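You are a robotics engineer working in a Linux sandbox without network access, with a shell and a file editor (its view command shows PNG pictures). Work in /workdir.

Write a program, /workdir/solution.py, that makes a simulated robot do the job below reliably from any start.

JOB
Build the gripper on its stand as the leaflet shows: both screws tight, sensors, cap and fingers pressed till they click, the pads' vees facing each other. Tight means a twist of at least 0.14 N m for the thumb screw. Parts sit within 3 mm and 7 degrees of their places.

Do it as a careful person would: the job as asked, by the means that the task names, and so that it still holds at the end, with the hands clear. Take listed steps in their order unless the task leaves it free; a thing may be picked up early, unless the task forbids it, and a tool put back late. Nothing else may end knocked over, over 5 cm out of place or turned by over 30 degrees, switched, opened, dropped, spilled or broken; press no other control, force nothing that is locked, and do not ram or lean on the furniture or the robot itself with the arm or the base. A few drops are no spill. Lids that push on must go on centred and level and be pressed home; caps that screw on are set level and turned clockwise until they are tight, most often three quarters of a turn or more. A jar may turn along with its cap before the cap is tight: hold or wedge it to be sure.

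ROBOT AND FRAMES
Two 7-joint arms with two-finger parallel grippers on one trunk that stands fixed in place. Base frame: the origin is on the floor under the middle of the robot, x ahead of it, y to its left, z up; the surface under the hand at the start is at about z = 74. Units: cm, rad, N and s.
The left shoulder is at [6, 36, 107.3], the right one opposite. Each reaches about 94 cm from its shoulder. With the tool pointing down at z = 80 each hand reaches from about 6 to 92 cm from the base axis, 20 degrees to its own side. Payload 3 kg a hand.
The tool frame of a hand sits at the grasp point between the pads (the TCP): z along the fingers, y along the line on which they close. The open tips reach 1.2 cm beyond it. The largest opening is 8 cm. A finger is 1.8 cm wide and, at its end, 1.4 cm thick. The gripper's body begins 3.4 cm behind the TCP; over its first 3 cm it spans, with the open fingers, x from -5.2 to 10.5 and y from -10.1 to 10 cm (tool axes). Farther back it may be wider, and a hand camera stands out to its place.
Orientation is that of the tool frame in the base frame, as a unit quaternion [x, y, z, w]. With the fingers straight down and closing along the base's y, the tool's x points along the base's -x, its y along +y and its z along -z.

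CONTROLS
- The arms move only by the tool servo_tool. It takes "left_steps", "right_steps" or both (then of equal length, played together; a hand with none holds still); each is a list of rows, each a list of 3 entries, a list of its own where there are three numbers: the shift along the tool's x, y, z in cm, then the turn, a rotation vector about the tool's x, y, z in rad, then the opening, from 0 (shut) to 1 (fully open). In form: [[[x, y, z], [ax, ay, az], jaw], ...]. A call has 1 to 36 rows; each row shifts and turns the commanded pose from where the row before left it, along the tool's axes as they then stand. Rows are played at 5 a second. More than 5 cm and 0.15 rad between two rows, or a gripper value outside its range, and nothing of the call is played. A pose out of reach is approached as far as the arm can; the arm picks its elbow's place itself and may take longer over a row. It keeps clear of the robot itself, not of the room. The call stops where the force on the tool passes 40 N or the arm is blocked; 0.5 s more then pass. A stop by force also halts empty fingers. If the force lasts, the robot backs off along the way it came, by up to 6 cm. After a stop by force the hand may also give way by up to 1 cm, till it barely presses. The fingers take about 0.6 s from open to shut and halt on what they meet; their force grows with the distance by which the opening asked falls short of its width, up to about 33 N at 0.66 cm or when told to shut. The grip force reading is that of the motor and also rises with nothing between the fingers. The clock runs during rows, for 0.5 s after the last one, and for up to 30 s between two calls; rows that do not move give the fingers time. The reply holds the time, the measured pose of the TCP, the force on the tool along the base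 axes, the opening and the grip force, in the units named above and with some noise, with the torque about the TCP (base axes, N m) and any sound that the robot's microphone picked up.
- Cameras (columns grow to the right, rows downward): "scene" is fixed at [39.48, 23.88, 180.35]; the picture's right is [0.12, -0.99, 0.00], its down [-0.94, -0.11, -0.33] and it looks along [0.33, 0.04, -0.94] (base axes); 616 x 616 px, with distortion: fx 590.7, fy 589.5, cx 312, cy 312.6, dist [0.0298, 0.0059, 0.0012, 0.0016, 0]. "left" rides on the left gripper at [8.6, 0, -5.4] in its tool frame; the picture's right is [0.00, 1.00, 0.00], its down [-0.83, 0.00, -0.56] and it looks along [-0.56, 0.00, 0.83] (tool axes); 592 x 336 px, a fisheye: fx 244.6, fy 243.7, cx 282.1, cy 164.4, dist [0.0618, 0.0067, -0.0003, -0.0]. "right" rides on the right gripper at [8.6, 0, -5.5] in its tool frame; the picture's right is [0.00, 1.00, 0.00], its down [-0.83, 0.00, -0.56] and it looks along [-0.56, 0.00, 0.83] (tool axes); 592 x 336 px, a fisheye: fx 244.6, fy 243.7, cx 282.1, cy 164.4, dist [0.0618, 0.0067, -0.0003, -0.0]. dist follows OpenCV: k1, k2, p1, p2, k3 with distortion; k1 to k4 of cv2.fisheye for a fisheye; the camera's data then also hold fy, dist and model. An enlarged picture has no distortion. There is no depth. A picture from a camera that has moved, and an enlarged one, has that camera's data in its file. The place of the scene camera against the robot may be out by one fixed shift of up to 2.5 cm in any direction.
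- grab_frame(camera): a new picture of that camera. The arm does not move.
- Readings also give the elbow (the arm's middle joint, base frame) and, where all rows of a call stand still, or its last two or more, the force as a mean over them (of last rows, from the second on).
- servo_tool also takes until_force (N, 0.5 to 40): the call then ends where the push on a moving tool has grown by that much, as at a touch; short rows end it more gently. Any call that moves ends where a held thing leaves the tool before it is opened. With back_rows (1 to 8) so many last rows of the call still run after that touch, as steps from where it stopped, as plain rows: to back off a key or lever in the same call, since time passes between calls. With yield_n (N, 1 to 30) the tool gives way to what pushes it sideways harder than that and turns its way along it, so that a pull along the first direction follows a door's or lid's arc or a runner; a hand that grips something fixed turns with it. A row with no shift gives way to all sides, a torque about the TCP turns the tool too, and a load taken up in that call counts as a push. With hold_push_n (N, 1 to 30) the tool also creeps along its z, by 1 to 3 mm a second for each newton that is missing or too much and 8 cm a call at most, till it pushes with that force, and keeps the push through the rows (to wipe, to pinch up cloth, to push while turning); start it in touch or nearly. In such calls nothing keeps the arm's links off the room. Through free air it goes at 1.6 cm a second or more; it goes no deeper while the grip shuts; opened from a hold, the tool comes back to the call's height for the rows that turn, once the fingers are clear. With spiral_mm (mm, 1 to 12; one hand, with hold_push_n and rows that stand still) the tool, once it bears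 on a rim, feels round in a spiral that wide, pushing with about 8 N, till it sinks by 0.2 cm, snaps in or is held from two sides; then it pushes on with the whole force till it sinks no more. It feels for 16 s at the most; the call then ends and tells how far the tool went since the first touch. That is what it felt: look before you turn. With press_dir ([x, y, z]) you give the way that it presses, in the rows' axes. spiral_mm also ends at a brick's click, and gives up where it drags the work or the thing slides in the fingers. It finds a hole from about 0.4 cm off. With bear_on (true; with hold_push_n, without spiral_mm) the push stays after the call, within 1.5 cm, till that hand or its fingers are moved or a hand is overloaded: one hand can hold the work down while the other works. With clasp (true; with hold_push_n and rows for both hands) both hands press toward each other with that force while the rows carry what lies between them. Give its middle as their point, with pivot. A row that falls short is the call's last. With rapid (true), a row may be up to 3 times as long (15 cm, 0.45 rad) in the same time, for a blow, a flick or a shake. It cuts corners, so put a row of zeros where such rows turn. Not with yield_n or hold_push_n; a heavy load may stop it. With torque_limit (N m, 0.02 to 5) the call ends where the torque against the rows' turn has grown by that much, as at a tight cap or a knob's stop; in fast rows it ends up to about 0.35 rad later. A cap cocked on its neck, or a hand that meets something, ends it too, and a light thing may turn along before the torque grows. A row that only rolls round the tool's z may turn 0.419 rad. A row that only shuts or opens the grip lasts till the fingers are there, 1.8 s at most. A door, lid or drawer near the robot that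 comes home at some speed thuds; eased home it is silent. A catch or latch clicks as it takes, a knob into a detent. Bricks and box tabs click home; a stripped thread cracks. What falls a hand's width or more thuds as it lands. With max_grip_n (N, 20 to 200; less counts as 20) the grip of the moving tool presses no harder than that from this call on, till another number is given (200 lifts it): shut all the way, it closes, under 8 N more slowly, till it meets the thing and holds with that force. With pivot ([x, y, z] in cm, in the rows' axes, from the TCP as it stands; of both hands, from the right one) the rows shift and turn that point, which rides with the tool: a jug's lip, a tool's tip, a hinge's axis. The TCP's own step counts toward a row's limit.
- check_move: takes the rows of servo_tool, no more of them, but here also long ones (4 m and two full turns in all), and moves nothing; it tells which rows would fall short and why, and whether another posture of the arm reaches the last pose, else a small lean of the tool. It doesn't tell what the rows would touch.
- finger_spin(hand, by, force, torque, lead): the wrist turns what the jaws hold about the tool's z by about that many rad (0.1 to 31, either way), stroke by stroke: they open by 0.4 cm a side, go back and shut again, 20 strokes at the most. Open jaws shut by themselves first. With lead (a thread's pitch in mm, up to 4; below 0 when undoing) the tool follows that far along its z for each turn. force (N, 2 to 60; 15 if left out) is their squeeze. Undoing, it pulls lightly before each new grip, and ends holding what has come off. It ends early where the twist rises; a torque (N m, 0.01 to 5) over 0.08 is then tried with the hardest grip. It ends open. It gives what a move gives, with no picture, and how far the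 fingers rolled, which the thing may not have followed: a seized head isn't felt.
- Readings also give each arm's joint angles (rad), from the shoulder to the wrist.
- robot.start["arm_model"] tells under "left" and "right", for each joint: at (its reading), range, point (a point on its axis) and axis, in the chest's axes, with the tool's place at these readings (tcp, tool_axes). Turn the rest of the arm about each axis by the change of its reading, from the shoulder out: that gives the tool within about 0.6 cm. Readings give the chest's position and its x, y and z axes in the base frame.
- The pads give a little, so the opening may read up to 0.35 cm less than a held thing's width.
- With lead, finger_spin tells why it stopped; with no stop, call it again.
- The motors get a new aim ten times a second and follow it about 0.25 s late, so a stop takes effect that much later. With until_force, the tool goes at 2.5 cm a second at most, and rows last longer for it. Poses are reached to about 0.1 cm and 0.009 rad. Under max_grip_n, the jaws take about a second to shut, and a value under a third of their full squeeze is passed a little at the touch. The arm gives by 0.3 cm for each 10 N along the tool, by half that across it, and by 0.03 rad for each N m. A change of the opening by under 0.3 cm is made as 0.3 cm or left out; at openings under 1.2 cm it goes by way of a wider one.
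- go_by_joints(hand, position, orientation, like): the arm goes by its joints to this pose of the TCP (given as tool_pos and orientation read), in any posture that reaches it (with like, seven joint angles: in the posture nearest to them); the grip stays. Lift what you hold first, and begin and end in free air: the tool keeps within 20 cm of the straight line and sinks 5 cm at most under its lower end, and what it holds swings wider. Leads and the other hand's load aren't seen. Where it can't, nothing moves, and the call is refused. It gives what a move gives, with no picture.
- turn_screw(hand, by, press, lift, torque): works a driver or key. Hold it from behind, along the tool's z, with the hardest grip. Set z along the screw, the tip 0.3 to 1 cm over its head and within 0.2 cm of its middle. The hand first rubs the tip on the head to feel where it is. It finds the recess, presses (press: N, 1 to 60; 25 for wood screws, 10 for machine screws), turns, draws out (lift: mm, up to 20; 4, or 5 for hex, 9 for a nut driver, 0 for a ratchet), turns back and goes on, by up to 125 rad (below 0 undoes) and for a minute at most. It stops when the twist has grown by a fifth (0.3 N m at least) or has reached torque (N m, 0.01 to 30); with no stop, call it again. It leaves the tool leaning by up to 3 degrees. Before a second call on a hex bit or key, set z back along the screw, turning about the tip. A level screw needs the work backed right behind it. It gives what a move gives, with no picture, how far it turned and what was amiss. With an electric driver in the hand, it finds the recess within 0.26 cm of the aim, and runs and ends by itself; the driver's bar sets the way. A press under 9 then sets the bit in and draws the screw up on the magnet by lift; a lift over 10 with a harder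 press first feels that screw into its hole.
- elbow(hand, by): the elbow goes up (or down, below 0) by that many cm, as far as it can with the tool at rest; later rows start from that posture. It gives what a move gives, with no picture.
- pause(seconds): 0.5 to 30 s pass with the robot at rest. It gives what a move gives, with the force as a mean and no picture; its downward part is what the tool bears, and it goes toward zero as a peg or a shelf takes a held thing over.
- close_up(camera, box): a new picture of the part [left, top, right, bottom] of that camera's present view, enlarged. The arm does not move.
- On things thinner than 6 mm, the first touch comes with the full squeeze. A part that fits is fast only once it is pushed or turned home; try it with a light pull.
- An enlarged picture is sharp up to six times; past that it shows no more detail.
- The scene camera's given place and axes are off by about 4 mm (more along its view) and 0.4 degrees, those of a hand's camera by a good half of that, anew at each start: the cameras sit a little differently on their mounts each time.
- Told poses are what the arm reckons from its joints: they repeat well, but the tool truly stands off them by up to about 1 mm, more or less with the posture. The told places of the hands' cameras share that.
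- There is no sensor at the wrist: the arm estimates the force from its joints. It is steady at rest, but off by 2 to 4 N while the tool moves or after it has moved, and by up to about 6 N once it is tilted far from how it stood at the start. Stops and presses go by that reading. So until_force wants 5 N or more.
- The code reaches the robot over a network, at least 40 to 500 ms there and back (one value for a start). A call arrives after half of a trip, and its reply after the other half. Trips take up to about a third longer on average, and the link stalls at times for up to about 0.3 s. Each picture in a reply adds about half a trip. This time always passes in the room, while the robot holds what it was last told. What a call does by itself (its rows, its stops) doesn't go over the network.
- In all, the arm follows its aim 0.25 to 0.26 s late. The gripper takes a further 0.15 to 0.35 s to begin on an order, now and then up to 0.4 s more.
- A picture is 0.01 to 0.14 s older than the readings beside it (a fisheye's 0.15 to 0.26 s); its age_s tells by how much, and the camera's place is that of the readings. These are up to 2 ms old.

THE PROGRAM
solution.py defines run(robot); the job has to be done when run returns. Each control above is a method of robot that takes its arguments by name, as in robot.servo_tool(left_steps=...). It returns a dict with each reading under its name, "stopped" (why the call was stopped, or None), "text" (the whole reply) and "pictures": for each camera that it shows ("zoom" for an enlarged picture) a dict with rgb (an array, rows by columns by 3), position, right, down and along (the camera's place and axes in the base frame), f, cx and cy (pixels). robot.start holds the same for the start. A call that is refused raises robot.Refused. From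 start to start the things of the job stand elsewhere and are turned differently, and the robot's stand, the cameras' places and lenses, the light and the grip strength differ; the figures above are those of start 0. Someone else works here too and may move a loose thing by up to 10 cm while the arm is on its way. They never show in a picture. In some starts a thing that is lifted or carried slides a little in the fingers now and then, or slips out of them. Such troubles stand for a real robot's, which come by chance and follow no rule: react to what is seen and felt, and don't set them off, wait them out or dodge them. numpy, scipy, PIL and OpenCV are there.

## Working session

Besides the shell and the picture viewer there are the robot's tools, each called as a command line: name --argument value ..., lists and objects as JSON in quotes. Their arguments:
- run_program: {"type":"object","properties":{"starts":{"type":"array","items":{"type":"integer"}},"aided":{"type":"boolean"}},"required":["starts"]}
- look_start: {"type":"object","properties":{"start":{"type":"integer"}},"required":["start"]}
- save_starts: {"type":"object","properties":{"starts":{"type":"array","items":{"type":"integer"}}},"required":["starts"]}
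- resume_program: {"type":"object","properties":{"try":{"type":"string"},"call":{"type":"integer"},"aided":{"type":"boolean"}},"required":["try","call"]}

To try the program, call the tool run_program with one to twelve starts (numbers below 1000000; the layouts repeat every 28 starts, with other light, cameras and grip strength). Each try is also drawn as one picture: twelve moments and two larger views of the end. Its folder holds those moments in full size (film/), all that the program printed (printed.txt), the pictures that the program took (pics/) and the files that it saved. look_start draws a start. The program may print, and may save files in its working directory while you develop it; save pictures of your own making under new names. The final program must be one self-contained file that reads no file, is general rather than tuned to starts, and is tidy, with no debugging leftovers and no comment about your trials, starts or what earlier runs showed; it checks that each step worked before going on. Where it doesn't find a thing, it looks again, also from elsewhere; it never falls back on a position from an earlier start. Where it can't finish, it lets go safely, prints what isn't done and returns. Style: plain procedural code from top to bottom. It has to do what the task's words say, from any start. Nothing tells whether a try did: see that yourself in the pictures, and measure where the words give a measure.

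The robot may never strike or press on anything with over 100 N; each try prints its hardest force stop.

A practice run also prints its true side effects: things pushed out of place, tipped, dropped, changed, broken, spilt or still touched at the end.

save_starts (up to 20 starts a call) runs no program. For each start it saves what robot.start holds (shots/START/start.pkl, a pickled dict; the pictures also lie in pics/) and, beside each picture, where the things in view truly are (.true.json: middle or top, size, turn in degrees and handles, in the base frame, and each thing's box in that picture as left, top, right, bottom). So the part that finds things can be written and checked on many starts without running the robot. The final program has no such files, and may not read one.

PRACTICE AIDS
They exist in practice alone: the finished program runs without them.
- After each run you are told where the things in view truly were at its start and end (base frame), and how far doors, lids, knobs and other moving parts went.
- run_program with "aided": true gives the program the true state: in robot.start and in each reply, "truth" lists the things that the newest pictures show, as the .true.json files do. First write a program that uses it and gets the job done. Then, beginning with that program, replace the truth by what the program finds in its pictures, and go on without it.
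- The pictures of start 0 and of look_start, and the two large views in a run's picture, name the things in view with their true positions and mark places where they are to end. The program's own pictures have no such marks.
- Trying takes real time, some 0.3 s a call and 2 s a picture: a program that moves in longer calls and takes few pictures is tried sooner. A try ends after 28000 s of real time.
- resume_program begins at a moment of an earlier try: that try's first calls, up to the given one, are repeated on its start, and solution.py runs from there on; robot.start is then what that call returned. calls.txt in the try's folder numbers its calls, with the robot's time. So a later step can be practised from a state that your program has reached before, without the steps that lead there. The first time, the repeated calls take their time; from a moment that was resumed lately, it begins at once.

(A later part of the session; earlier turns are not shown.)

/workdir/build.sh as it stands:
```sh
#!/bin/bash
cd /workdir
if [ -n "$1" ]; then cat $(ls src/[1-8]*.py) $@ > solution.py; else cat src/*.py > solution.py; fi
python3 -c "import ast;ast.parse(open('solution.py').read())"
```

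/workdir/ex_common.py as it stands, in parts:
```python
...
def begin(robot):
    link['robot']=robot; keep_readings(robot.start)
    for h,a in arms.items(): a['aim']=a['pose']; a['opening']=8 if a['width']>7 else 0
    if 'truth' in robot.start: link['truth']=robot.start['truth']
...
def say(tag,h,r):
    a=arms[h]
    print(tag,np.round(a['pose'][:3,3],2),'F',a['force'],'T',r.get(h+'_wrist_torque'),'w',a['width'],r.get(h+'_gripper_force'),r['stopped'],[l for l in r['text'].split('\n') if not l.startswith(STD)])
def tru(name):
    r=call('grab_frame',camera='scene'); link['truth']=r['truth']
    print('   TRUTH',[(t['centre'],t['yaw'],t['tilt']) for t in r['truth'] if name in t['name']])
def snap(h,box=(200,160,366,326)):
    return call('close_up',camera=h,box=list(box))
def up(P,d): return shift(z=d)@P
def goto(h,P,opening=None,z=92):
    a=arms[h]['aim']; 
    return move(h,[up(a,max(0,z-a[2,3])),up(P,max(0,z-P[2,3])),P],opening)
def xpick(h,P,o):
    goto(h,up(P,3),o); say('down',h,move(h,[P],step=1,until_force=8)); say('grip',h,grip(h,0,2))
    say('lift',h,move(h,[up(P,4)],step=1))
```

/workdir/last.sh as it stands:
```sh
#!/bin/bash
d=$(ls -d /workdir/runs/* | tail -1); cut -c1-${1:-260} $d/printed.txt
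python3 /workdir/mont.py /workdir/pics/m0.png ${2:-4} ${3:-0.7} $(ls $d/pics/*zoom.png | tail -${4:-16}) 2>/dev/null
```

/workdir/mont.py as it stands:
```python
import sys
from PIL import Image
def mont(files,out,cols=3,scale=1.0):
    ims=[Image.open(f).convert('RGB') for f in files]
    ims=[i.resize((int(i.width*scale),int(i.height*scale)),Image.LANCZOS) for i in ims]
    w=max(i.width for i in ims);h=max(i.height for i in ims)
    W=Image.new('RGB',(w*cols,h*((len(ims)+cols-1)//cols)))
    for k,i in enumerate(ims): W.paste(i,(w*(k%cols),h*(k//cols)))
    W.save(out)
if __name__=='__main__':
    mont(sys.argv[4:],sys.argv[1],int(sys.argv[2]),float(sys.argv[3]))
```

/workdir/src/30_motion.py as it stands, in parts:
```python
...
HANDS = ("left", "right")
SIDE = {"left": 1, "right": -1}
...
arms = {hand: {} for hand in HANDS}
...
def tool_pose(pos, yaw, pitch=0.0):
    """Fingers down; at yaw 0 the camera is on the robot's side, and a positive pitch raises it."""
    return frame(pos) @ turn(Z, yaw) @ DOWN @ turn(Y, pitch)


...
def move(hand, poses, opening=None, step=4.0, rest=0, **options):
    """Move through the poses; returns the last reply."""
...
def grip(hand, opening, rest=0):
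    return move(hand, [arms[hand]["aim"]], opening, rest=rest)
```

run_program --starts '[0]' --aided true

```text
start 0: the program ran to its end; ended at 68 s after 41 calls; force stops 0; side effects: none; picture: runs/008_start0/film.png
truly, at the start (base frame, cm): gripper housing middle [81.6, 56.0, 76.4], turned -125.0 degrees; steel piston middle [78.2, 12.5, 75.8], turned 32.0 degrees; brass bush middle [71.6, 36.9, 74.5], turned -73.0 degrees; red wedge middle [81.0, 19.4, 74.6], turned 98.0 degrees; base jaw middle [74.3, 6.9, 75.6], turned -61.0 degrees; orange vee pad middle [59.2, -7.1, 74.9], turned 48.0 degrees; base jaw middle [81.9, -2.9, 75.6], turned 73.0 degrees; orange vee pad middle [55.9, -13.7, 74.9], turned -59.0 degrees; cover plate middle [65.5, 51.6, 74.2], turned -71.0 degrees; blue finger middle [60.1, 13.1, 74.9], turned -140.0 degrees; blue finger middle [73.3, -14.1, 74.9], turned -70.0 degrees; thumb screw middle [80.4, 38.2, 74.7], turned 122.0 degrees; yellow sensor middle [57.5, 27.2, 74.6], turned 30.0 degrees; thumb screw middle [64.5, 18.2, 74.8], turned -64.0 degrees; yellow sensor middle [80.4, 6.8, 74.6], turned 68.0 degrees; grease cap middle [66.7, -11.0, 77.0], turned -90.0 degrees
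truly, at the end (base frame, cm): gripper housing middle [72.0, 25.0, 79.4], turned 90.0 degrees; steel piston middle [72.0, 25.0, 79.8], turned 32.0 degrees; brass bush middle [71.6, 36.9, 74.5], turned -73.0 degrees; red wedge middle [81.0, 19.4, 74.6], turned 98.0 degrees; base jaw middle [74.3, 6.9, 75.6], turned -61.0 degrees; orange vee pad middle [59.2, -7.1, 74.9], turned 48.0 degrees; base jaw middle [81.9, -2.9, 75.6], turned 73.0 degrees; orange vee pad middle [55.9, -13.7, 74.9], turned -59.0 degrees; cover plate middle [65.5, 51.6, 74.2], turned -71.0 degrees; blue finger middle [60.1, 13.1, 74.9], turned -140.0 degrees; blue finger middle [73.3, -14.1, 74.9], turned -70.0 degrees; thumb screw middle [80.4, 38.2, 74.7], turned 122.0 degrees; yellow sensor middle [57.5, 27.2, 74.6], turned 30.0 degrees; thumb screw middle [64.5, 18.2, 74.8], turned -64.0 degrees; yellow sensor middle [80.4, 6.8, 74.6], turned 68.0 degrees; grease cap middle [66.7, -11.0, 77.0], turned -90.0 degrees
 got"]
open [72.   25.05 81.25] F [-1.1 -1.1  1.3] T [0.04, -0.2, 0.08] w 8.0 0.0 None ['left_mean force: [-1.32, -1.01, 0.03]', 'right_mean force: [0.66, 0.21, 1.03]']
   TRUTH [([72.0, 25.0, 79.4], 90.0, 0)]
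down [78.2  12.43 77.7 ] F [-2.5  0.   0.9] T [-0.07, -0.44, 0.24] w 3.04 0.1 None []
grip [78.2  12.45 77.69] F [-2.5  0.2  0.8] T [-0.07, -0.45, 0.24] w 0.9 33.0 None ['left_mean force: [-2.54, 0.15, 0.73]', 'right_mean force: [-0.32, -0.18, 1.18]']
lift [78.17 12.51 81.67] F [-2.2 -0.8 -0.1] T [-0.13, -0.35, -0.12] w 0.9 32.7 None []
ins [72.05 24.98 81.68] F [-2.4 -1.4  2.1] T [0.12, -0.26, 0.07] w 0.9 33.4 stopped in row 18 (left hand): the force on the tool changed by as much as was asked; the commanded pose now lies on the row's line, as far along as the tool got ["stopped in row 18 (left hand): the force on the tool changed by as much as was asked; the commanded pose now lies on the row's line, as far along as the tool got"]
   TRUTH [([72.1, 24.9, 79.8], 32.0, 0)]
open [71.94 24.94 81.67] F [-2.4 -1.1  1. ] T [0.2, -0.23, -0.09] w 1.98 0.0 None ['left_mean force: [-2.35, -1.14, 1.42]', 'right_mean force: [-0.97, -0.12, 0.99]']
   TRUTH [([72.0, 25.0, 79.8], 32.0, 0)]
down [71.61 36.78 78.41] F [-2.5 -0.8 -0.2] T [0.02, -0.36, 0.02] w 4.0 0.0 stopped in row 2 (left hand): the force on the tool changed by as much as was asked; the commanded pose now lies on the row's line, as far along as the tool got ["stopped in row 2 (left hand): the force on the tool changed by as much as was asked; the commanded pose now lies on the row's line, as far along as the tool got"]
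grip [71.5  36.86 78.43] F [-2.  -1.4  1.9] T [0.16, -0.23, 0.03] w 0.0 26.1 None ['left_mean force: [-2.0, -1.36, 1.44]', 'right_mean force: [-0.06, 0.04, 0.48]']
lift [71.46 36.94 79.62] F [-0.8  0.2  1.3] T [0.11, -0.21, -0.07] w 0.0 25.6 None []
ins [71.93 24.98 82.82] F [-0.3  0.1  0. ] T [-0.09, 0.1, 0.17] w 0.0 25.9 stopped in row 14 (left hand): the force on the tool changed by as much as was asked; the commanded pose now lies on the row's line, as far along as the tool got ["stopped in row 14 (left hand): the force on the tool changed by as much as was asked; the commanded pose now lies on the row's line, as far along as the tool got"]
   TRUTH [([71.6, 36.9, 74.5], -73.0, 0)]
open [71.93 24.99 82.83] F [-0.4  0.2 -0.2] T [-0.09, 0.1, 0.17] w 3.2 0.0 None ['left_mean force: [-0.39, 0.16, -0.2]', 'right_mean force: [0.67, 0.56, 0.8]']
   TRUTH [([71.6, 36.9, 74.5], -73.0, 0)]
```

```bash
cd /workdir; ./last.sh | head -12
```

```text
down [81.5  56.05 78.22] F [-1.   0.1  0. ] T [-0.11, -0.11, 0.08] w 8.0 0.1 None []
grip [81.51 56.03 78.22] F [-3.2  0.7  0.7] T [-0.26, -0.29, 0.0] w 5.6 33.1 None ['left_mean force: [-1.35, 0.17, 0.17]', 'right_mean force: [0.71, 0.53, 0.43]']
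lift [81.55 56.06 82.13] F [-1.7 -0.8 -6.7] T [-0.09, -0.24, -0.13] w 5.6 32.9 None []
ins [72.04 25.07 81.22] F [-0.9 -1.2 -4.6] T [0.15, -0.3, 0.19] w 5.6 33.1 stopped in row 9 (left hand): the force on the tool changed by as much as was asked; the commanded pose now lies on the row's line, as far along as the tool got ["stopped in row 9 (left
open [72.   25.05 81.25] F [-1.1 -1.1  1.3] T [0.04, -0.2, 0.08] w 8.0 0.0 None ['left_mean force: [-1.32, -1.01, 0.03]', 'right_mean force: [0.66, 0.21, 1.03]']
   TRUTH [([72.0, 25.0, 79.4], 90.0, 0)]
down [78.2  12.43 77.7 ] F [-2.5  0.   0.9] T [-0.07, -0.44, 0.24] w 3.04 0.1 None []
grip [78.2  12.45 77.69] F [-2.5  0.2  0.8] T [-0.07, -0.45, 0.24] w 0.9 33.0 None ['left_mean force: [-2.54, 0.15, 0.73]', 'right_mean force: [-0.32, -0.18, 1.18]']
lift [78.17 12.51 81.67] F [-2.2 -0.8 -0.1] T [-0.13, -0.35, -0.12] w 0.9 32.7 None []
ins [72.05 24.98 81.68] F [-2.4 -1.4  2.1] T [0.12, -0.26, 0.07] w 0.9 33.4 stopped in row 18 (left hand): the force on the tool changed by as much as was asked; the commanded pose now lies on the row's line, as far along as the tool got ["stopped in row 18 (l
   TRUTH [([72.1, 24.9, 79.8], 32.0, 0)]
open [71.94 24.94 81.67] F [-2.4 -1.1  1. ] T [0.2, -0.23, -0.09] w 1.98 0.0 None ['left_mean force: [-2.35, -1.14, 1.42]', 'right_mean force: [-0.97, -0.12, 0.99]']
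```

View /workdir/pics/m0.png

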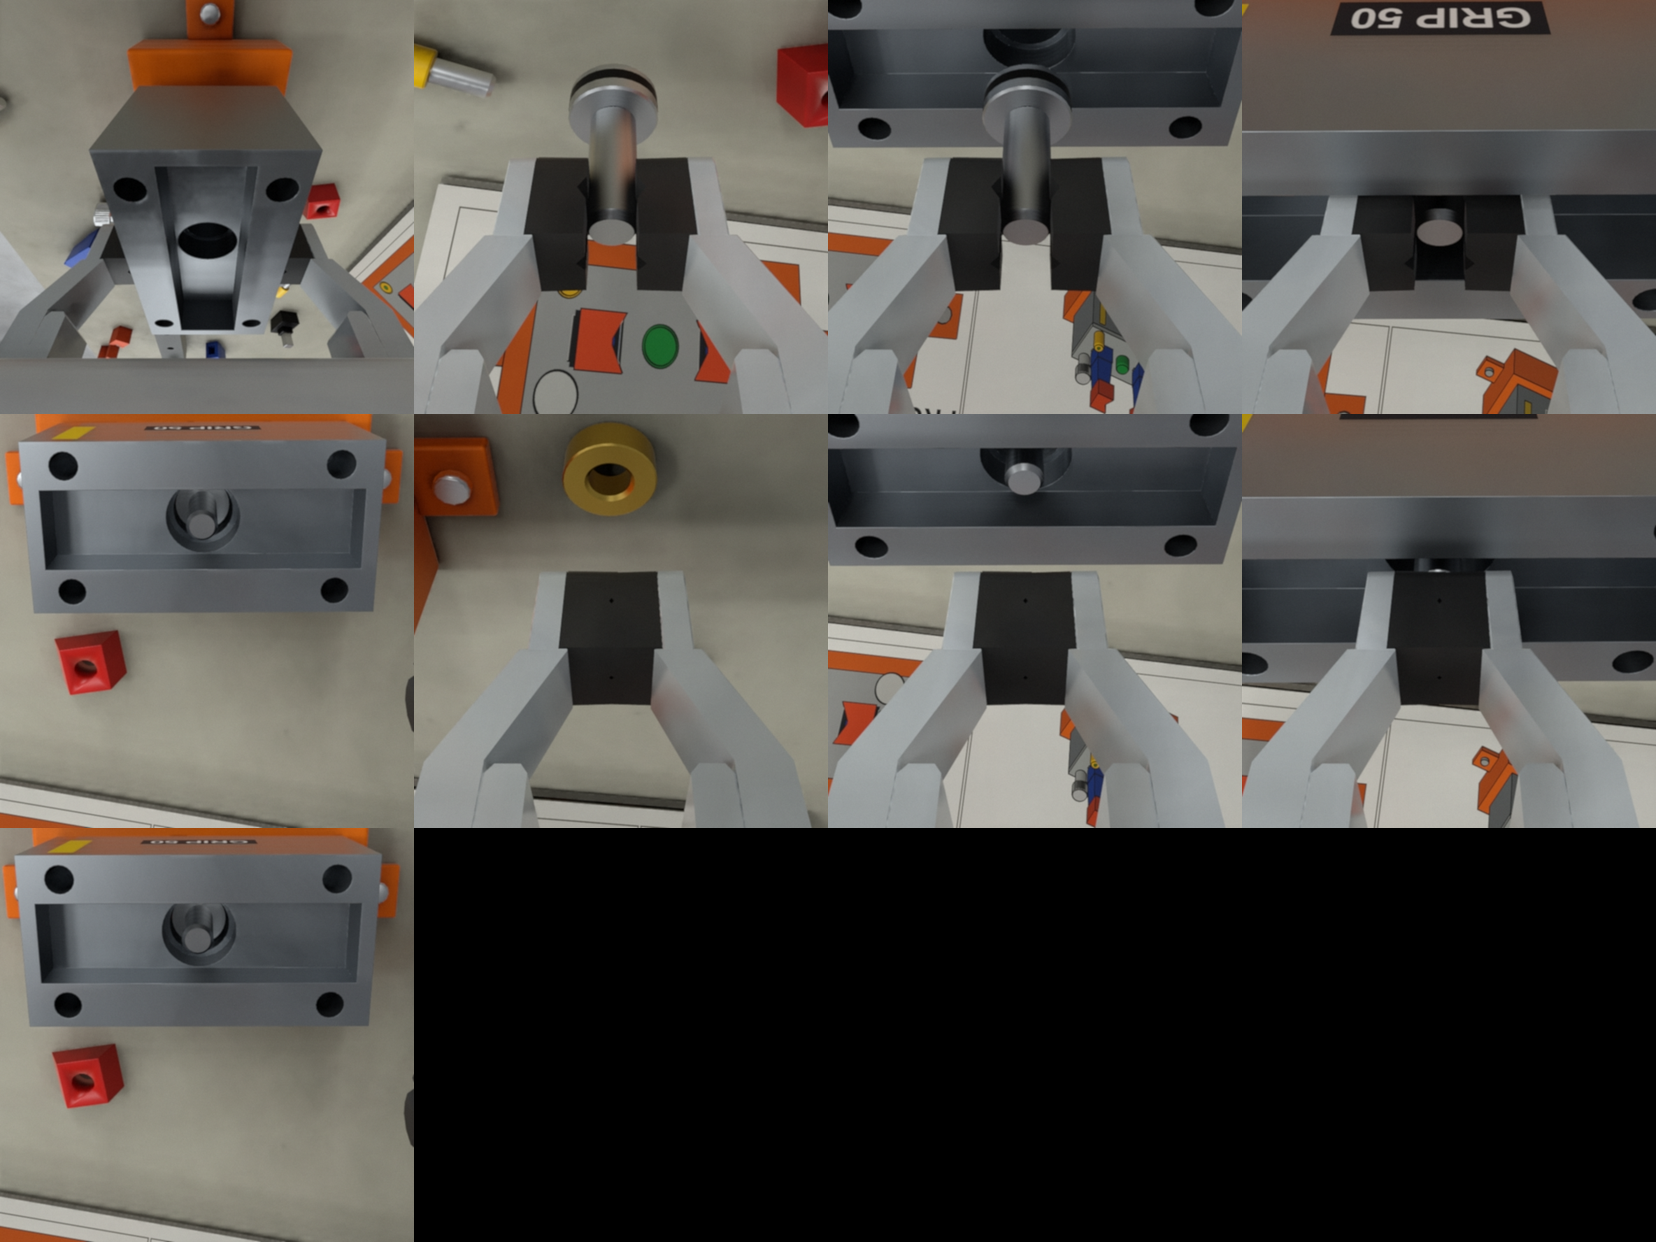

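```bash
cd /workdir; sed -i "s/,r\['stopped'\],\[l for l in r\['text'\].split('\\\\n') if not l.startswith(STD)\])/,[l.replace('the force on the tool changed by as much as was asked','FORCE').split('; the commanded')[0] for l in r['text'].split('\\\\n') if not l.startswith(STD) and 'mean force' not in l])/" ex_common.py; cat > ex.py <<'EOF'
def top(h): move(h,[tool_pose([73,25,91],0,20)],8); snap(h,(200,130,366,296))
def run(robot):
    begin(robot); h='left'
    P=tool_pose([72,25,81.7],0)
    xpick(h,tool_pose([71.55,36.85,74+0.4+1.2],-90),4); snap(h)
    goto(h,up(P,2.5)); snap(h)
    say('ins',h,move(h,[up(P,-1.5)],step=.3,until_force=8)); snap(h); tru('bush')
    say('open',h,grip(h,3.2)); move(h,[up(P,8)]); tru('bush'); top(h)
    # wedge: yaw 98; closing along its y
    xpick(h,tool_pose([81.0,19.37,74+0.7+1.2],-82),4); snap(h)
    P=tool_pose([72,25,81.8+1.2],-90); goto(h,up(P,2)); snap(h)
    say('ins',h,move(h,[up(P,-1.5)],step=.3,until_force=6)); snap(h); tru('wedge')
    say('open',h,grip(h,3.2)); move(h,[up(P,8)]); tru('wedge'); top(h)
    # jaw: slope toward 119
    xpick(h,tool_pose([74.25,6.92,74+2.15+1.2],-61,-0),3); snap(h)
    P=tool_pose([72,25-2.8,80.3+2.15+1.2],-90); goto(h,up(P,2.5)); snap(h)
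    say('ins',h,move(h,[up(P,-1.5)],step=.3,until_force=6)); snap(h); tru('jaw')
    say('open',h,grip(h,2)); move(h,[up(P,8)]); tru('jaw'); top(h)
EOF
./build.sh ex_common.py ex.py; grep -n . runs/008_start0/calls.txt | sed -n 24,32p
```

```text
24:24 45.3 s grab_frame
25:25 47.4 s servo_tool
26:26 47.7 s close_up
27:27 50.3 s servo_tool
28:28 51.6 s servo_tool
29:29 53.5 s servo_tool
30:30 54.9 s servo_tool
31:31 55.2 s close_up
32:32 58.1 s servo_tool
```

resume_program --try "008_start0" --call 26 --aided true

```text
start 0: the program ran to its end; ended at 117 s after 45 calls; force stops 0; side effects: none; picture: runs/009_start0/film.png
truly, at the start (base frame, cm): gripper housing middle [81.6, 56.0, 76.4], turned -125.0 degrees; steel piston middle [78.2, 12.5, 75.8], turned 32.0 degrees; brass bush middle [71.6, 36.9, 74.5], turned -73.0 degrees; red wedge middle [81.0, 19.4, 74.6], turned 98.0 degrees; base jaw middle [74.3, 6.9, 75.6], turned -61.0 degrees; orange vee pad middle [59.2, -7.1, 74.9], turned 48.0 degrees; base jaw middle [81.9, -2.9, 75.6], turned 73.0 degrees; orange vee pad middle [55.9, -13.7, 74.9], turned -59.0 degrees; cover plate middle [65.5, 51.6, 74.2], turned -71.0 degrees; blue finger middle [60.1, 13.1, 74.9], turned -140.0 degrees; blue finger middle [73.3, -14.1, 74.9], turned -70.0 degrees; thumb screw middle [80.4, 38.2, 74.7], turned 122.0 degrees; yellow sensor middle [57.5, 27.2, 74.6], turned 30.0 degrees; thumb screw middle [64.5, 18.2, 74.8], turned -64.0 degrees; yellow sensor middle [80.4, 6.8, 74.6], turned 68.0 degrees; grease cap middle [66.7, -11.0, 77.0], turned -90.0 degrees
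truly, at the end (base frame, cm): gripper housing middle [72.0, 25.0, 79.4], turned 90.0 degrees; steel piston middle [72.0, 25.0, 79.8], turned 32.0 degrees; brass bush middle [72.0, 25.0, 79.9], turned 18.0 degrees; red wedge middle [81.0, 19.4, 74.6], turned 98.0 degrees; base jaw middle [72.8, 22.3, 82.3], turned -90.0 degrees; orange vee pad middle [59.2, -7.1, 74.9], turned 48.0 degrees; base jaw middle [81.9, -2.9, 75.6], turned 73.0 degrees; orange vee pad middle [55.9, -13.7, 74.9], turned -59.0 degrees; cover plate middle [65.5, 51.6, 74.2], turned -71.0 degrees; blue finger middle [60.1, 13.1, 74.9], turned -140.0 degrees; blue finger middle [73.3, -14.1, 74.9], turned -70.0 degrees; thumb screw middle [80.4, 38.2, 74.7], turned 122.0 degrees; yellow sensor middle [57.5, 27.2, 74.6], turned 30.0 degrees; thumb screw middle [64.5, 18.2, 74.8], turned -64.0 degrees; yellow sensor middle [80.4, 6.8, 74.6], turned 68.0 degrees; grease cap middle [66.7, -11.0, 77.0], turned -90.0 degrees
down [71.47 36.93 75.68] F [-0.7 -0.4  0.7] T [0.05, -0.34, 0.15] w 4.0 0.1 []
grip [71.46 36.93 75.69] F [-0.7 -0.4  0.9] T [0.05, -0.33, 0.14] w 2.27 32.9 []
lift [71.49 36.92 79.61] F [ 0.7 -0.5  0.3] T [-0.06, 0.1, -0.02] w 2.27 32.8 []
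ins [72.01 25.04 82.08] F [-1.1 -0.4  1.5] T [-0.02, -0.26, 0.19] w 2.27 32.7 ['stopped in row 11 (left hand): FORCE']
   TRUTH [([72.0, 25.0, 80.9], 17.0, 1)]
open [72.01 25.04 82.08] F [-1.  -0.4  1.1] T [-0.02, -0.25, 0.19] w 3.26 0.1 []
   TRUTH [([72.0, 25.0, 79.9], 18.0, 0)]
down [81.02 19.44 78.35] F [-1.9 -0.7 -1. ] T [-0.01, -0.38, 0.04] w 4.0 0.0 ['stopped in row 2 (left hand): FORCE']
grip [80.93 19.42 78.36] F [-0.9  0.1 -0.3] T [-0.08, -0.21, 0.0] w 0.0 25.2 []
lift [80.92 19.39 79.9 ] F [-0.1 -0.5 -0.1] T [-0.08, -0.18, -0.16] w 0.0 26.4 []
ins [71.97 25.03 83.04] F [-0.5  0.6  0. ] T [-0.05, 0.01, 0.22] w 0.0 25.8 ['stopped in row 9 (left hand): FORCE']
   TRUTH [([81.0, 19.4, 74.6], 98.0, 0)]
open [71.96 25.03 83.04] F [-0.4  0.6  0. ] T [-0.04, 0.0, 0.21] w 3.2 0.0 []
   TRUTH [([81.0, 19.4, 74.6], 98.0, 0)]
down [74.27  6.93 77.38] F [-1.1 -0.3  1.5] T [-0.02, -0.23, 0.15] w 3.04 0.0 []
grip [74.28  6.94 77.39] F [-0.7 -0.2  1.5] T [0.0, -0.2, 0.16] w 0.96 33.9 []
lift [74.25  6.94 81.35] F [-0.5 -0.3 -1.2] T [0.03, -0.08, -0.01] w 0.96 32.4 []
ins [71.97 22.21 85.18] F [-0.8 -1.8  0. ] T [0.13, 0.05, -0.05] w 0.96 32.7 ['stopped in row 6 (left hand): FORCE']
   TRUTH [([71.9, 22.1, 83.4], -90.0, 1), ([81.9, -2.9, 75.6], 73.0, 0)]
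open [71.98 22.22 85.18] F [-0.2 -1.7  0.6] T [0.12, 0.04, -0.06] w 1.95 0.1 []
   TRUTH [([72.8, 22.3, 82.3], -90.0, 56), ([81.9, -2.9, 75.6], 73.0, 0)]
```

```bash
cd /workdir; ./last.sh 260 4 0.6
```

```text
down [71.47 36.93 75.68] F [-0.7 -0.4  0.7] T [0.05, -0.34, 0.15] w 4.0 0.1 []
grip [71.46 36.93 75.69] F [-0.7 -0.4  0.9] T [0.05, -0.33, 0.14] w 2.27 32.9 []
lift [71.49 36.92 79.61] F [ 0.7 -0.5  0.3] T [-0.06, 0.1, -0.02] w 2.27 32.8 []
ins [72.01 25.04 82.08] F [-1.1 -0.4  1.5] T [-0.02, -0.26, 0.19] w 2.27 32.7 ['stopped in row 11 (left hand): FORCE']
   TRUTH [([72.0, 25.0, 80.9], 17.0, 1)]
open [72.01 25.04 82.08] F [-1.  -0.4  1.1] T [-0.02, -0.25, 0.19] w 3.26 0.1 []
   TRUTH [([72.0, 25.0, 79.9], 18.0, 0)]
down [81.02 19.44 78.35] F [-1.9 -0.7 -1. ] T [-0.01, -0.38, 0.04] w 4.0 0.0 ['stopped in row 2 (left hand): FORCE']
grip [80.93 19.42 78.36] F [-0.9  0.1 -0.3] T [-0.08, -0.21, 0.0] w 0.0 25.2 []
lift [80.92 19.39 79.9 ] F [-0.1 -0.5 -0.1] T [-0.08, -0.18, -0.16] w 0.0 26.4 []
ins [71.97 25.03 83.04] F [-0.5  0.6  0. ] T [-0.05, 0.01, 0.22] w 0.0 25.8 ['stopped in row 9 (left hand): FORCE']
   TRUTH [([81.0, 19.4, 74.6], 98.0, 0)]
open [71.96 25.03 83.04] F [-0.4  0.6  0. ] T [-0.04, 0.0, 0.21] w 3.2 0.0 []
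   TRUTH [([81.0, 19.4, 74.6], 98.0, 0)]
down [74.27  6.93 77.38] F [-1.1 -0.3  1.5] T [-0.02, -0.23, 0.15] w 3.04 0.0 []
grip [74.28  6.94 77.39] F [-0.7 -0.2  1.5] T [0.0, -0.2, 0.16] w 0.96 33.9 []
lift [74.25  6.94 81.35] F [-0.5 -0.3 -1.2] T [0.03, -0.08, -0.01] w 0.96 32.4 []
ins [71.97 22.21 85.18] F [-0.8 -1.8  0. ] T [0.13, 0.05, -0.05] w 0.96 32.7 ['stopped in row 6 (left hand): FORCE']
   TRUTH [([71.9, 22.1, 83.4], -90.0, 1), ([81.9, -2.9, 75.6], 73.0, 0)]
open [71.98 22.22 85.18] F [-0.2 -1.7  0.6] T [0.12, 0.04, -0.06] w 1.95 0.1 []
   TRUTH [([72.8, 22.3, 82.3], -90.0, 56), ([81.9, -2.9, 75.6], 73.0, 0)]
```

View /workdir/pics/m0.png

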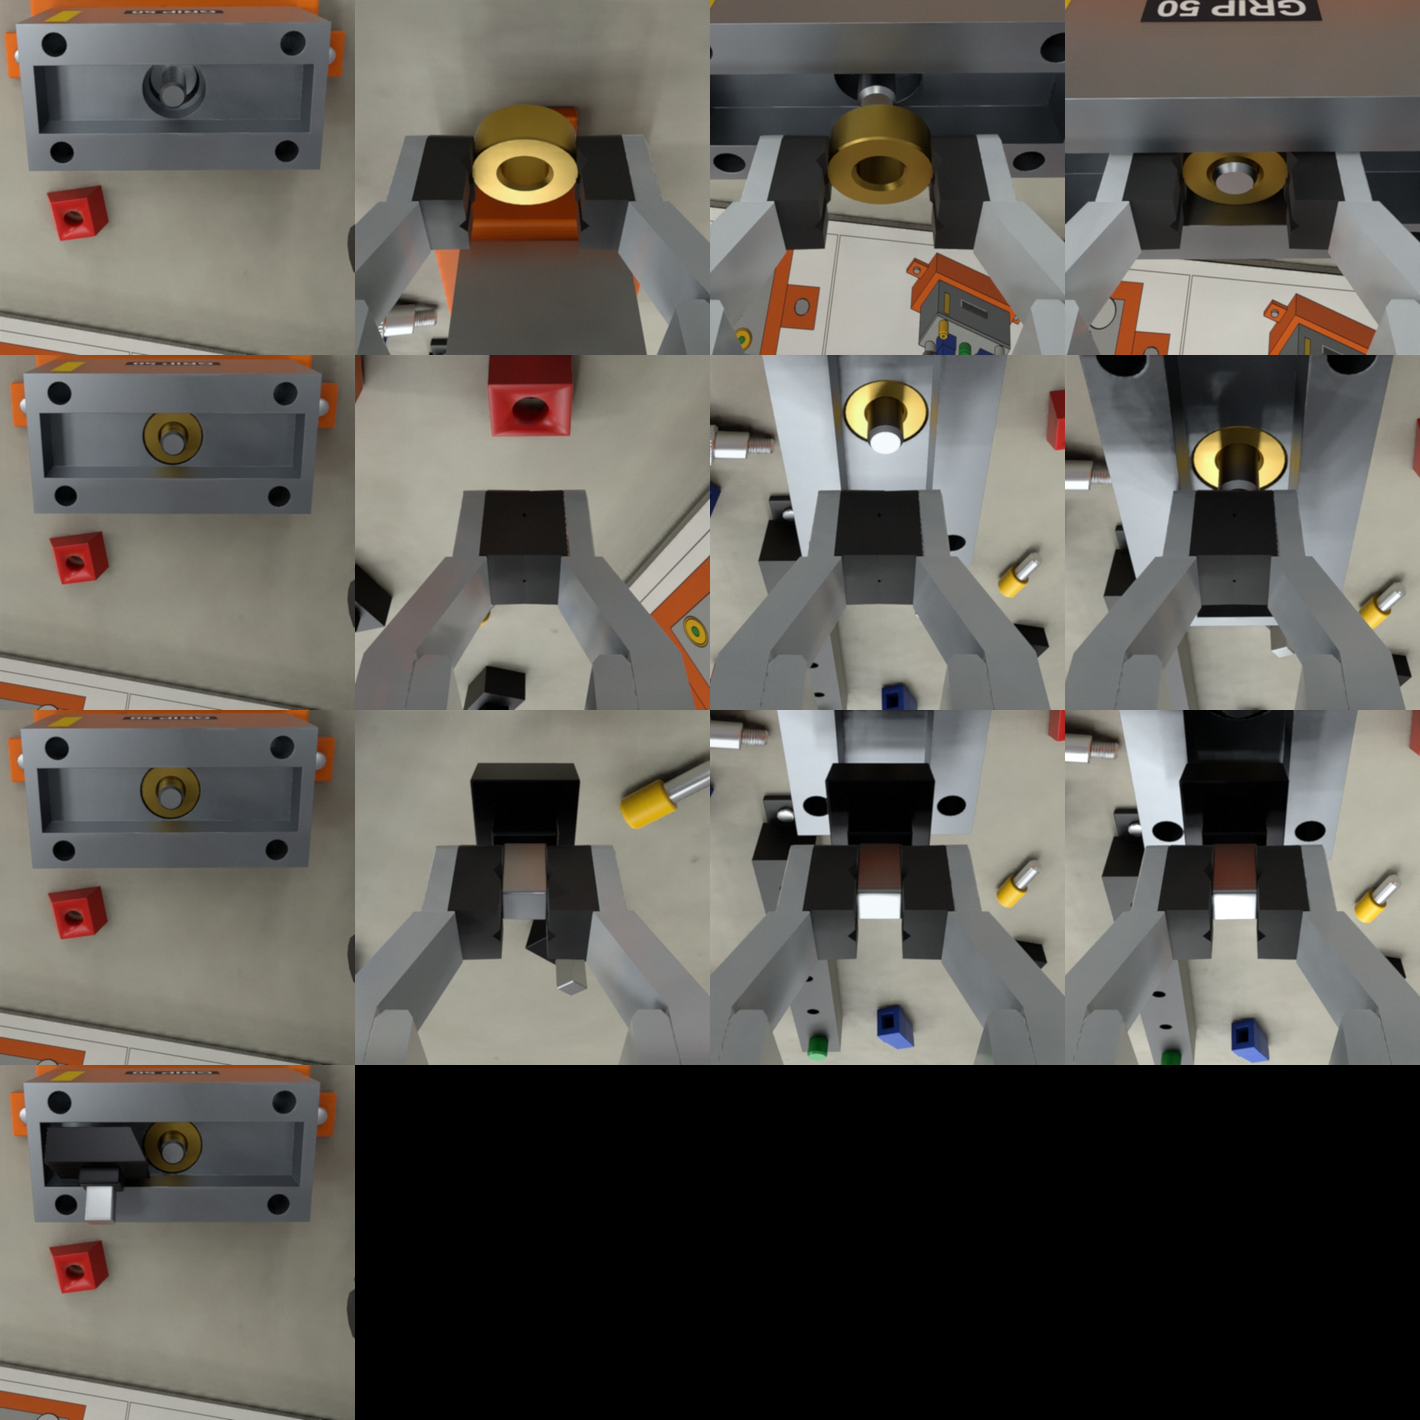

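```bash
cd /workdir; cat > ex.py <<'EOF'
def run(robot):
    begin(robot); D={}
    for h in HANDS:
        move(h,[tool_pose([58,SIDE[h]*40,104],-SIDE[h]*0,45)],8,rest=2)
        D[h]=[(arms[h]['pose'],arms[h]['width'],snap(h,b)['pictures']['zoom']) for b in [(110,215,230,335),(335,215,455,335)]]
        grip(h,0,2)
        D[h]+=[(arms[h]['pose'],arms[h]['width'],snap(h,b)['pictures']['zoom']) for b in [(222,215,342,335)]]
    pickle.dump(D,open('D.pkl','wb'))
EOF
./build.sh ex_common.py ex.py
```

```text
(no output)
```

run_program --starts '[0,1,2,3,4,5]'

```text
start 0: the program ran to its end; ended at 12 s after 10 calls; force stops 0; side effects: none; picture: runs/010_start0/film.png
truly, at the start (base frame, cm): gripper housing middle [81.6, 56.0, 76.4], turned -125.0 degrees; steel piston middle [78.2, 12.5, 75.8], turned 32.0 degrees; brass bush middle [71.6, 36.9, 74.5], turned -73.0 degrees; red wedge middle [81.0, 19.4, 74.6], turned 98.0 degrees; base jaw middle [74.3, 6.9, 75.6], turned -61.0 degrees; orange vee pad middle [59.2, -7.1, 74.9], turned 48.0 degrees; base jaw middle [81.9, -2.9, 75.6], turned 73.0 degrees; orange vee pad middle [55.9, -13.7, 74.9], turned -59.0 degrees; cover plate middle [65.5, 51.6, 74.2], turned -71.0 degrees; blue finger middle [60.1, 13.1, 74.9], turned -140.0 degrees; blue finger middle [73.3, -14.1, 74.9], turned -70.0 degrees; thumb screw middle [80.4, 38.2, 74.7], turned 122.0 degrees; yellow sensor middle [57.5, 27.2, 74.6], turned 30.0 degrees; thumb screw middle [64.5, 18.2, 74.8], turned -64.0 degrees; yellow sensor middle [80.4, 6.8, 74.6], turned 68.0 degrees; grease cap middle [66.7, -11.0, 77.0], turned -90.0 degrees
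truly, at the end (base frame, cm): gripper housing middle [81.6, 56.0, 76.4], turned -125.0 degrees; steel piston middle [78.2, 12.5, 75.8], turned 32.0 degrees; brass bush middle [71.6, 36.9, 74.5], turned -73.0 degrees; red wedge middle [81.0, 19.4, 74.6], turned 98.0 degrees; base jaw middle [74.3, 6.9, 75.6], turned -61.0 degrees; orange vee pad middle [59.2, -7.1, 74.9], turned 48.0 degrees; base jaw middle [81.9, -2.9, 75.6], turned 73.0 degrees; orange vee pad middle [55.9, -13.7, 74.9], turned -59.0 degrees; cover plate middle [65.5, 51.6, 74.2], turned -71.0 degrees; blue finger middle [60.1, 13.1, 74.9], turned -140.0 degrees; blue finger middle [73.3, -14.1, 74.9], turned -70.0 degrees; thumb screw middle [80.4, 38.2, 74.7], turned 122.0 degrees; yellow sensor middle [57.5, 27.2, 74.6], turned 30.0 degrees; thumb screw middle [64.5, 18.2, 74.8], turned -64.0 degrees; yellow sensor middle [80.4, 6.8, 74.6], turned 68.0 degrees; grease cap middle [66.7, -11.0, 77.0], turned -90.0 degrees

start 1: the program ran to its end; ended at 14 s after 10 calls; force stops 0; side effects: none; picture: runs/010_start1/film.png
truly, at the start (base frame, cm): gripper housing middle [79.7, 35.1, 76.4], turned 114.0 degrees; steel piston middle [70.7, 43.9, 75.8], turned 44.0 degrees; brass bush middle [60.9, 21.5, 74.5], turned -83.0 degrees; red wedge middle [88.2, 23.5, 74.6], turned -122.0 degrees; base jaw middle [64.1, 6.8, 75.6], turned -56.0 degrees; orange vee pad middle [62.2, -2.9, 74.9], turned -139.0 degrees; base jaw middle [63.3, 14.6, 75.6], turned 165.0 degrees; orange vee pad middle [65.1, -7.8, 74.9], turned 123.0 degrees; cover plate middle [82.0, 49.9, 74.2], turned -76.0 degrees; blue finger middle [69.8, 18.2, 74.9], turned 102.0 degrees; blue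 finger middle [80.2, -5.2, 74.9], turned -37.0 degrees; thumb screw middle [69.1, 25.3, 74.7], turned 43.0 degrees; yellow sensor middle [78.9, -16.4, 74.6], turned -89.0 degrees; thumb screw middle [80.4, 28.4, 74.7], turned 134.0 degrees; yellow sensor middle [62.0, -24.2, 74.6], turned -92.0 degrees; grease cap middle [71.7, -21.0, 77.0], turned -90.0 degrees
truly, at the end (base frame, cm): gripper housing middle [79.7, 35.1, 76.4], turned 114.0 degrees; steel piston middle [70.7, 43.9, 75.8], turned 44.0 degrees; brass bush middle [60.9, 21.5, 74.5], turned -83.0 degrees; red wedge middle [88.2, 23.5, 74.6], turned -122.0 degrees; base jaw middle [64.1, 6.8, 75.6], turned -56.0 degrees; orange vee pad middle [62.2, -2.9, 74.9], turned -139.0 degrees; base jaw middle [63.3, 14.6, 75.6], turned 165.0 degrees; orange vee pad middle [65.1, -7.8, 74.9], turned 123.0 degrees; cover plate middle [82.0, 49.9, 74.2], turned -76.0 degrees; blue finger middle [69.8, 18.2, 74.9], turned 102.0 degrees; blue finger middle [80.2, -5.2, 74.9], turned -37.0 degrees; thumb screw middle [69.1, 25.3, 74.7], turned 43.0 degrees; yellow sensor middle [78.9, -16.4, 74.6], turned -89.0 degrees; thumb screw middle [80.4, 28.4, 74.7], turned 134.0 degrees; yellow sensor middle [62.0, -24.2, 74.6], turned -92.0 degrees; grease cap middle [71.7, -21.0, 77.0], turned -90.0 degrees

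start 2: the program ran to its end; ended at 10 s after 10 calls; force stops 0; side effects: none; picture: runs/010_start2/film.png
truly, at the start (base frame, cm): gripper housing middle [73.6, 35.1, 76.4], turned -84.0 degrees; steel piston middle [65.2, 22.7, 75.8], turned 76.0 degrees; brass bush middle [84.9, 26.1, 74.5], turned -102.0 degrees; red wedge middle [88.8, 41.5, 74.6], turned 82.0 degrees; base jaw middle [86.1, 1.1, 75.6], turned -112.0 degrees; orange vee pad middle [78.3, -14.6, 74.9], turned 73.0 degrees; base jaw middle [63.1, -4.5, 75.6], turned 33.0 degrees; orange vee pad middle [60.9, -15.4, 74.9], turned 31.0 degrees; cover plate middle [64.6, 48.6, 74.2], turned -88.0 degrees; blue finger middle [65.8, 6.2, 74.9], turned -153.0 degrees; blue finger middle [64.8, 16.4, 74.9], turned -111.0 degrees; thumb screw middle [83.2, -20.4, 74.7], turned -168.0 degrees; yellow sensor middle [65.5, -26.7, 74.6], turned -119.0 degrees; thumb screw middle [87.3, 5.1, 74.8], turned -167.0 degrees; yellow sensor middle [59.9, -23.7, 74.6], turned 85.0 degrees; grease cap middle [71.7, -21.0, 77.0], turned -90.0 degrees
truly, at the end (base frame, cm): gripper housing middle [73.6, 35.1, 76.4], turned -84.0 degrees; steel piston middle [65.2, 22.7, 75.8], turned 76.0 degrees; brass bush middle [84.9, 26.1, 74.5], turned -102.0 degrees; red wedge middle [88.8, 41.5, 74.6], turned 82.0 degrees; base jaw middle [86.1, 1.1, 75.6], turned -112.0 degrees; orange vee pad middle [78.3, -14.6, 74.9], turned 73.0 degrees; base jaw middle [63.1, -4.5, 75.6], turned 33.0 degrees; orange vee pad middle [60.9, -15.4, 74.9], turned 31.0 degrees; cover plate middle [64.6, 48.6, 74.2], turned -88.0 degrees; blue finger middle [65.8, 6.2, 74.9], turned -153.0 degrees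; blue finger middle [64.8, 16.4, 74.9], turned -111.0 degrees; thumb screw middle [83.2, -20.4, 74.7], turned -168.0 degrees; yellow sensor middle [65.5, -26.7, 74.6], turned -119.0 degrees; thumb screw middle [87.3, 5.1, 74.8], turned -167.0 degrees; yellow sensor middle [59.9, -23.7, 74.6], turned 85.0 degrees; grease cap middle [71.7, -21.0, 77.0], turned -90.0 degrees

start 3: the program ran to its end; ended at 10 s after 10 calls; force stops 0; side effects: none; picture: runs/010_start3/film.png
truly, at the start (base frame, cm): gripper housing middle [58.5, 19.0, 76.4], turned 82.0 degrees; steel piston middle [67.7, 23.9, 75.8], turned -62.0 degrees; brass bush middle [74.2, 24.9, 74.5], turned -154.0 degrees; red wedge middle [67.1, 28.4, 74.6], turned 5.0 degrees; base jaw middle [74.1, -26.9, 75.6], turned 104.0 degrees; orange vee pad middle [63.5, 1.5, 74.9], turned -154.0 degrees; base jaw middle [74.1, -5.2, 75.6], turned 58.0 degrees; orange vee pad middle [57.1, -29.1, 74.9], turned -22.0 degrees; cover plate middle [71.4, 45.5, 75.4], turned -72.0 degrees; blue finger middle [81.1, 18.0, 74.9], turned 99.0 degrees; blue finger middle [86.7, -22.7, 74.9], turned -54.0 degrees; thumb screw middle [81.0, -7.4, 74.8], turned -150.0 degrees; yellow sensor middle [68.2, -34.4, 74.6], turned 5.0 degrees; thumb screw middle [61.8, -24.0, 74.8], turned -57.0 degrees; yellow sensor middle [60.2, 8.4, 74.6], turned 124.0 degrees; grease cap middle [66.7, -26.0, 77.0], turned -90.0 degrees
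truly, at the end (base frame, cm): gripper housing middle [58.5, 19.0, 76.4], turned 82.0 degrees; steel piston middle [67.7, 23.9, 75.8], turned -62.0 degrees; brass bush middle [74.2, 24.9, 74.5], turned -154.0 degrees; red wedge middle [67.1, 28.4, 74.6], turned 5.0 degrees; base jaw middle [74.1, -26.9, 75.6], turned 104.0 degrees; orange vee pad middle [63.5, 1.5, 74.9], turned -154.0 degrees; base jaw middle [74.1, -5.2, 75.6], turned 58.0 degrees; orange vee pad middle [57.1, -29.1, 74.9], turned -22.0 degrees; cover plate middle [71.4, 45.5, 75.4], turned -72.0 degrees; blue finger middle [81.1, 18.0, 74.9], turned 99.0 degrees; blue finger middle [86.7, -22.7, 74.9], turned -54.0 degrees; thumb screw middle [81.0, -7.4, 74.8], turned -150.0 degrees; yellow sensor middle [68.2, -34.4, 74.6], turned 5.0 degrees; thumb screw middle [61.8, -24.0, 74.8], turned -57.0 degrees; yellow sensor middle [60.2, 8.4, 74.6], turned 124.0 degrees; grease cap middle [66.7, -26.0, 77.0], turned -90.0 degrees

start 4: the program ran to its end; ended at 12 s after 10 calls; force stops 0; side effects: none; picture: runs/010_start4/film.png
truly, at the start (base frame, cm): gripper housing middle [60.5, 40.1, 76.4], turned -33.0 degrees; steel piston middle [55.2, 18.2, 75.8], turned -91.0 degrees; brass bush middle [65.5, 58.3, 74.5], turned 174.0 degrees; red wedge middle [62.8, 13.0, 74.6], turned -6.0 degrees; base jaw middle [57.3, -13.7, 75.6], turned -98.0 degrees; orange vee pad middle [79.5, 4.4, 74.9], turned -73.0 degrees; base jaw middle [80.3, 11.1, 75.6], turned 145.0 degrees; orange vee pad middle [72.3, 5.4, 74.9], turned -22.0 degrees; cover plate middle [78.0, 53.7, 74.2], turned -83.0 degrees; blue finger middle [58.4, -6.6, 74.9], turned 55.0 degrees; blue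 finger middle [75.9, -4.0, 74.9], turned 107.0 degrees; thumb screw middle [62.0, -20.6, 74.7], turned -161.0 degrees; yellow sensor middle [65.1, 31.3, 74.6], turned -158.0 degrees; thumb screw middle [67.6, -25.4, 74.8], turned -116.0 degrees; yellow sensor middle [81.2, -17.6, 74.6], turned 45.0 degrees; grease cap middle [66.7, -16.0, 77.0], turned -90.0 degrees
truly, at the end (base frame, cm): gripper housing middle [60.5, 40.1, 76.4], turned -33.0 degrees; steel piston middle [55.2, 18.2, 75.8], turned -91.0 degrees; brass bush middle [65.5, 58.3, 74.5], turned 174.0 degrees; red wedge middle [62.8, 13.0, 74.6], turned -6.0 degrees; base jaw middle [57.3, -13.7, 75.6], turned -98.0 degrees; orange vee pad middle [79.5, 4.4, 74.9], turned -73.0 degrees; base jaw middle [80.3, 11.1, 75.6], turned 145.0 degrees; orange vee pad middle [72.3, 5.4, 74.9], turned -22.0 degrees; cover plate middle [78.0, 53.7, 74.2], turned -83.0 degrees; blue finger middle [58.4, -6.6, 74.9], turned 55.0 degrees; blue finger middle [75.9, -4.0, 74.9], turned 107.0 degrees; thumb screw middle [62.0, -20.6, 74.7], turned -161.0 degrees; yellow sensor middle [65.1, 31.3, 74.6], turned -158.0 degrees; thumb screw middle [67.6, -25.4, 74.8], turned -116.0 degrees; yellow sensor middle [81.2, -17.6, 74.6], turned 45.0 degrees; grease cap middle [66.7, -16.0, 77.0], turned -90.0 degrees

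start 5: the program ran to its end; ended at 11 s after 10 calls; force stops 0; side effects: none; picture: runs/010_start5/film.png
truly, at the start (base frame, cm): gripper housing middle [71.2, 34.8, 76.4], turned 0.0 degrees; steel piston middle [77.4, 9.2, 75.8], turned 147.0 degrees; brass bush middle [56.8, 18.6, 74.5], turned 93.0 degrees; red wedge middle [57.6, 36.5, 74.6], turned -93.0 degrees; base jaw middle [73.2, 1.6, 75.6], turned 46.0 degrees; orange vee pad middle [60.5, -18.6, 74.9], turned 79.0 degrees; base jaw middle [84.1, -6.3, 75.6], turned 156.0 degrees; orange vee pad middle [82.9, 5.9, 74.9], turned -54.0 degrees; cover plate middle [79.4, 47.4, 74.2], turned -53.0 degrees; blue finger middle [82.0, 26.5, 74.9], turned -110.0 degrees; blue finger middle [61.9, 19.3, 74.9], turned -98.0 degrees; thumb screw middle [82.7, 12.7, 74.8], turned -84.0 degrees; yellow sensor middle [58.5, 6.2, 74.6], turned 100.0 degrees; thumb screw middle [54.4, -13.0, 74.7], turned -150.0 degrees; yellow sensor middle [72.9, -30.3, 74.6], turned -84.0 degrees; grease cap middle [66.7, -21.0, 77.0], turned -90.0 degrees
truly, at the end (base frame, cm): gripper housing middle [71.2, 34.8, 76.4], turned 0.0 degrees; steel piston middle [77.4, 9.2, 75.8], turned 147.0 degrees; brass bush middle [56.8, 18.6, 74.5], turned 93.0 degrees; red wedge middle [57.6, 36.5, 74.6], turned -93.0 degrees; base jaw middle [73.2, 1.6, 75.6], turned 46.0 degrees; orange vee pad middle [60.5, -18.6, 74.9], turned 79.0 degrees; base jaw middle [84.1, -6.3, 75.6], turned 156.0 degrees; orange vee pad middle [82.9, 5.9, 74.9], turned -54.0 degrees; cover plate middle [79.4, 47.4, 74.2], turned -53.0 degrees; blue finger middle [82.0, 26.5, 74.9], turned -110.0 degrees; blue finger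 middle [61.9, 19.3, 74.9], turned -98.0 degrees; thumb screw middle [82.7, 12.7, 74.8], turned -84.0 degrees; yellow sensor middle [58.5, 6.2, 74.6], turned 100.0 degrees; thumb screw middle [54.4, -13.0, 74.7], turned -150.0 degrees; yellow sensor middle [72.9, -30.3, 74.6], turned -84.0 degrees; grease cap middle [66.7, -21.0, 77.0], turned -90.0 degrees
```

```bash
cd /workdir; ./last.sh 260 3 1 6; ls runs
```

```text
003_start0
004_start0
005_start0
006_start0
007_start0
008_start0
009_start0
010_start0
010_start1
010_start2
010_start3
010_start4
010_start5
```

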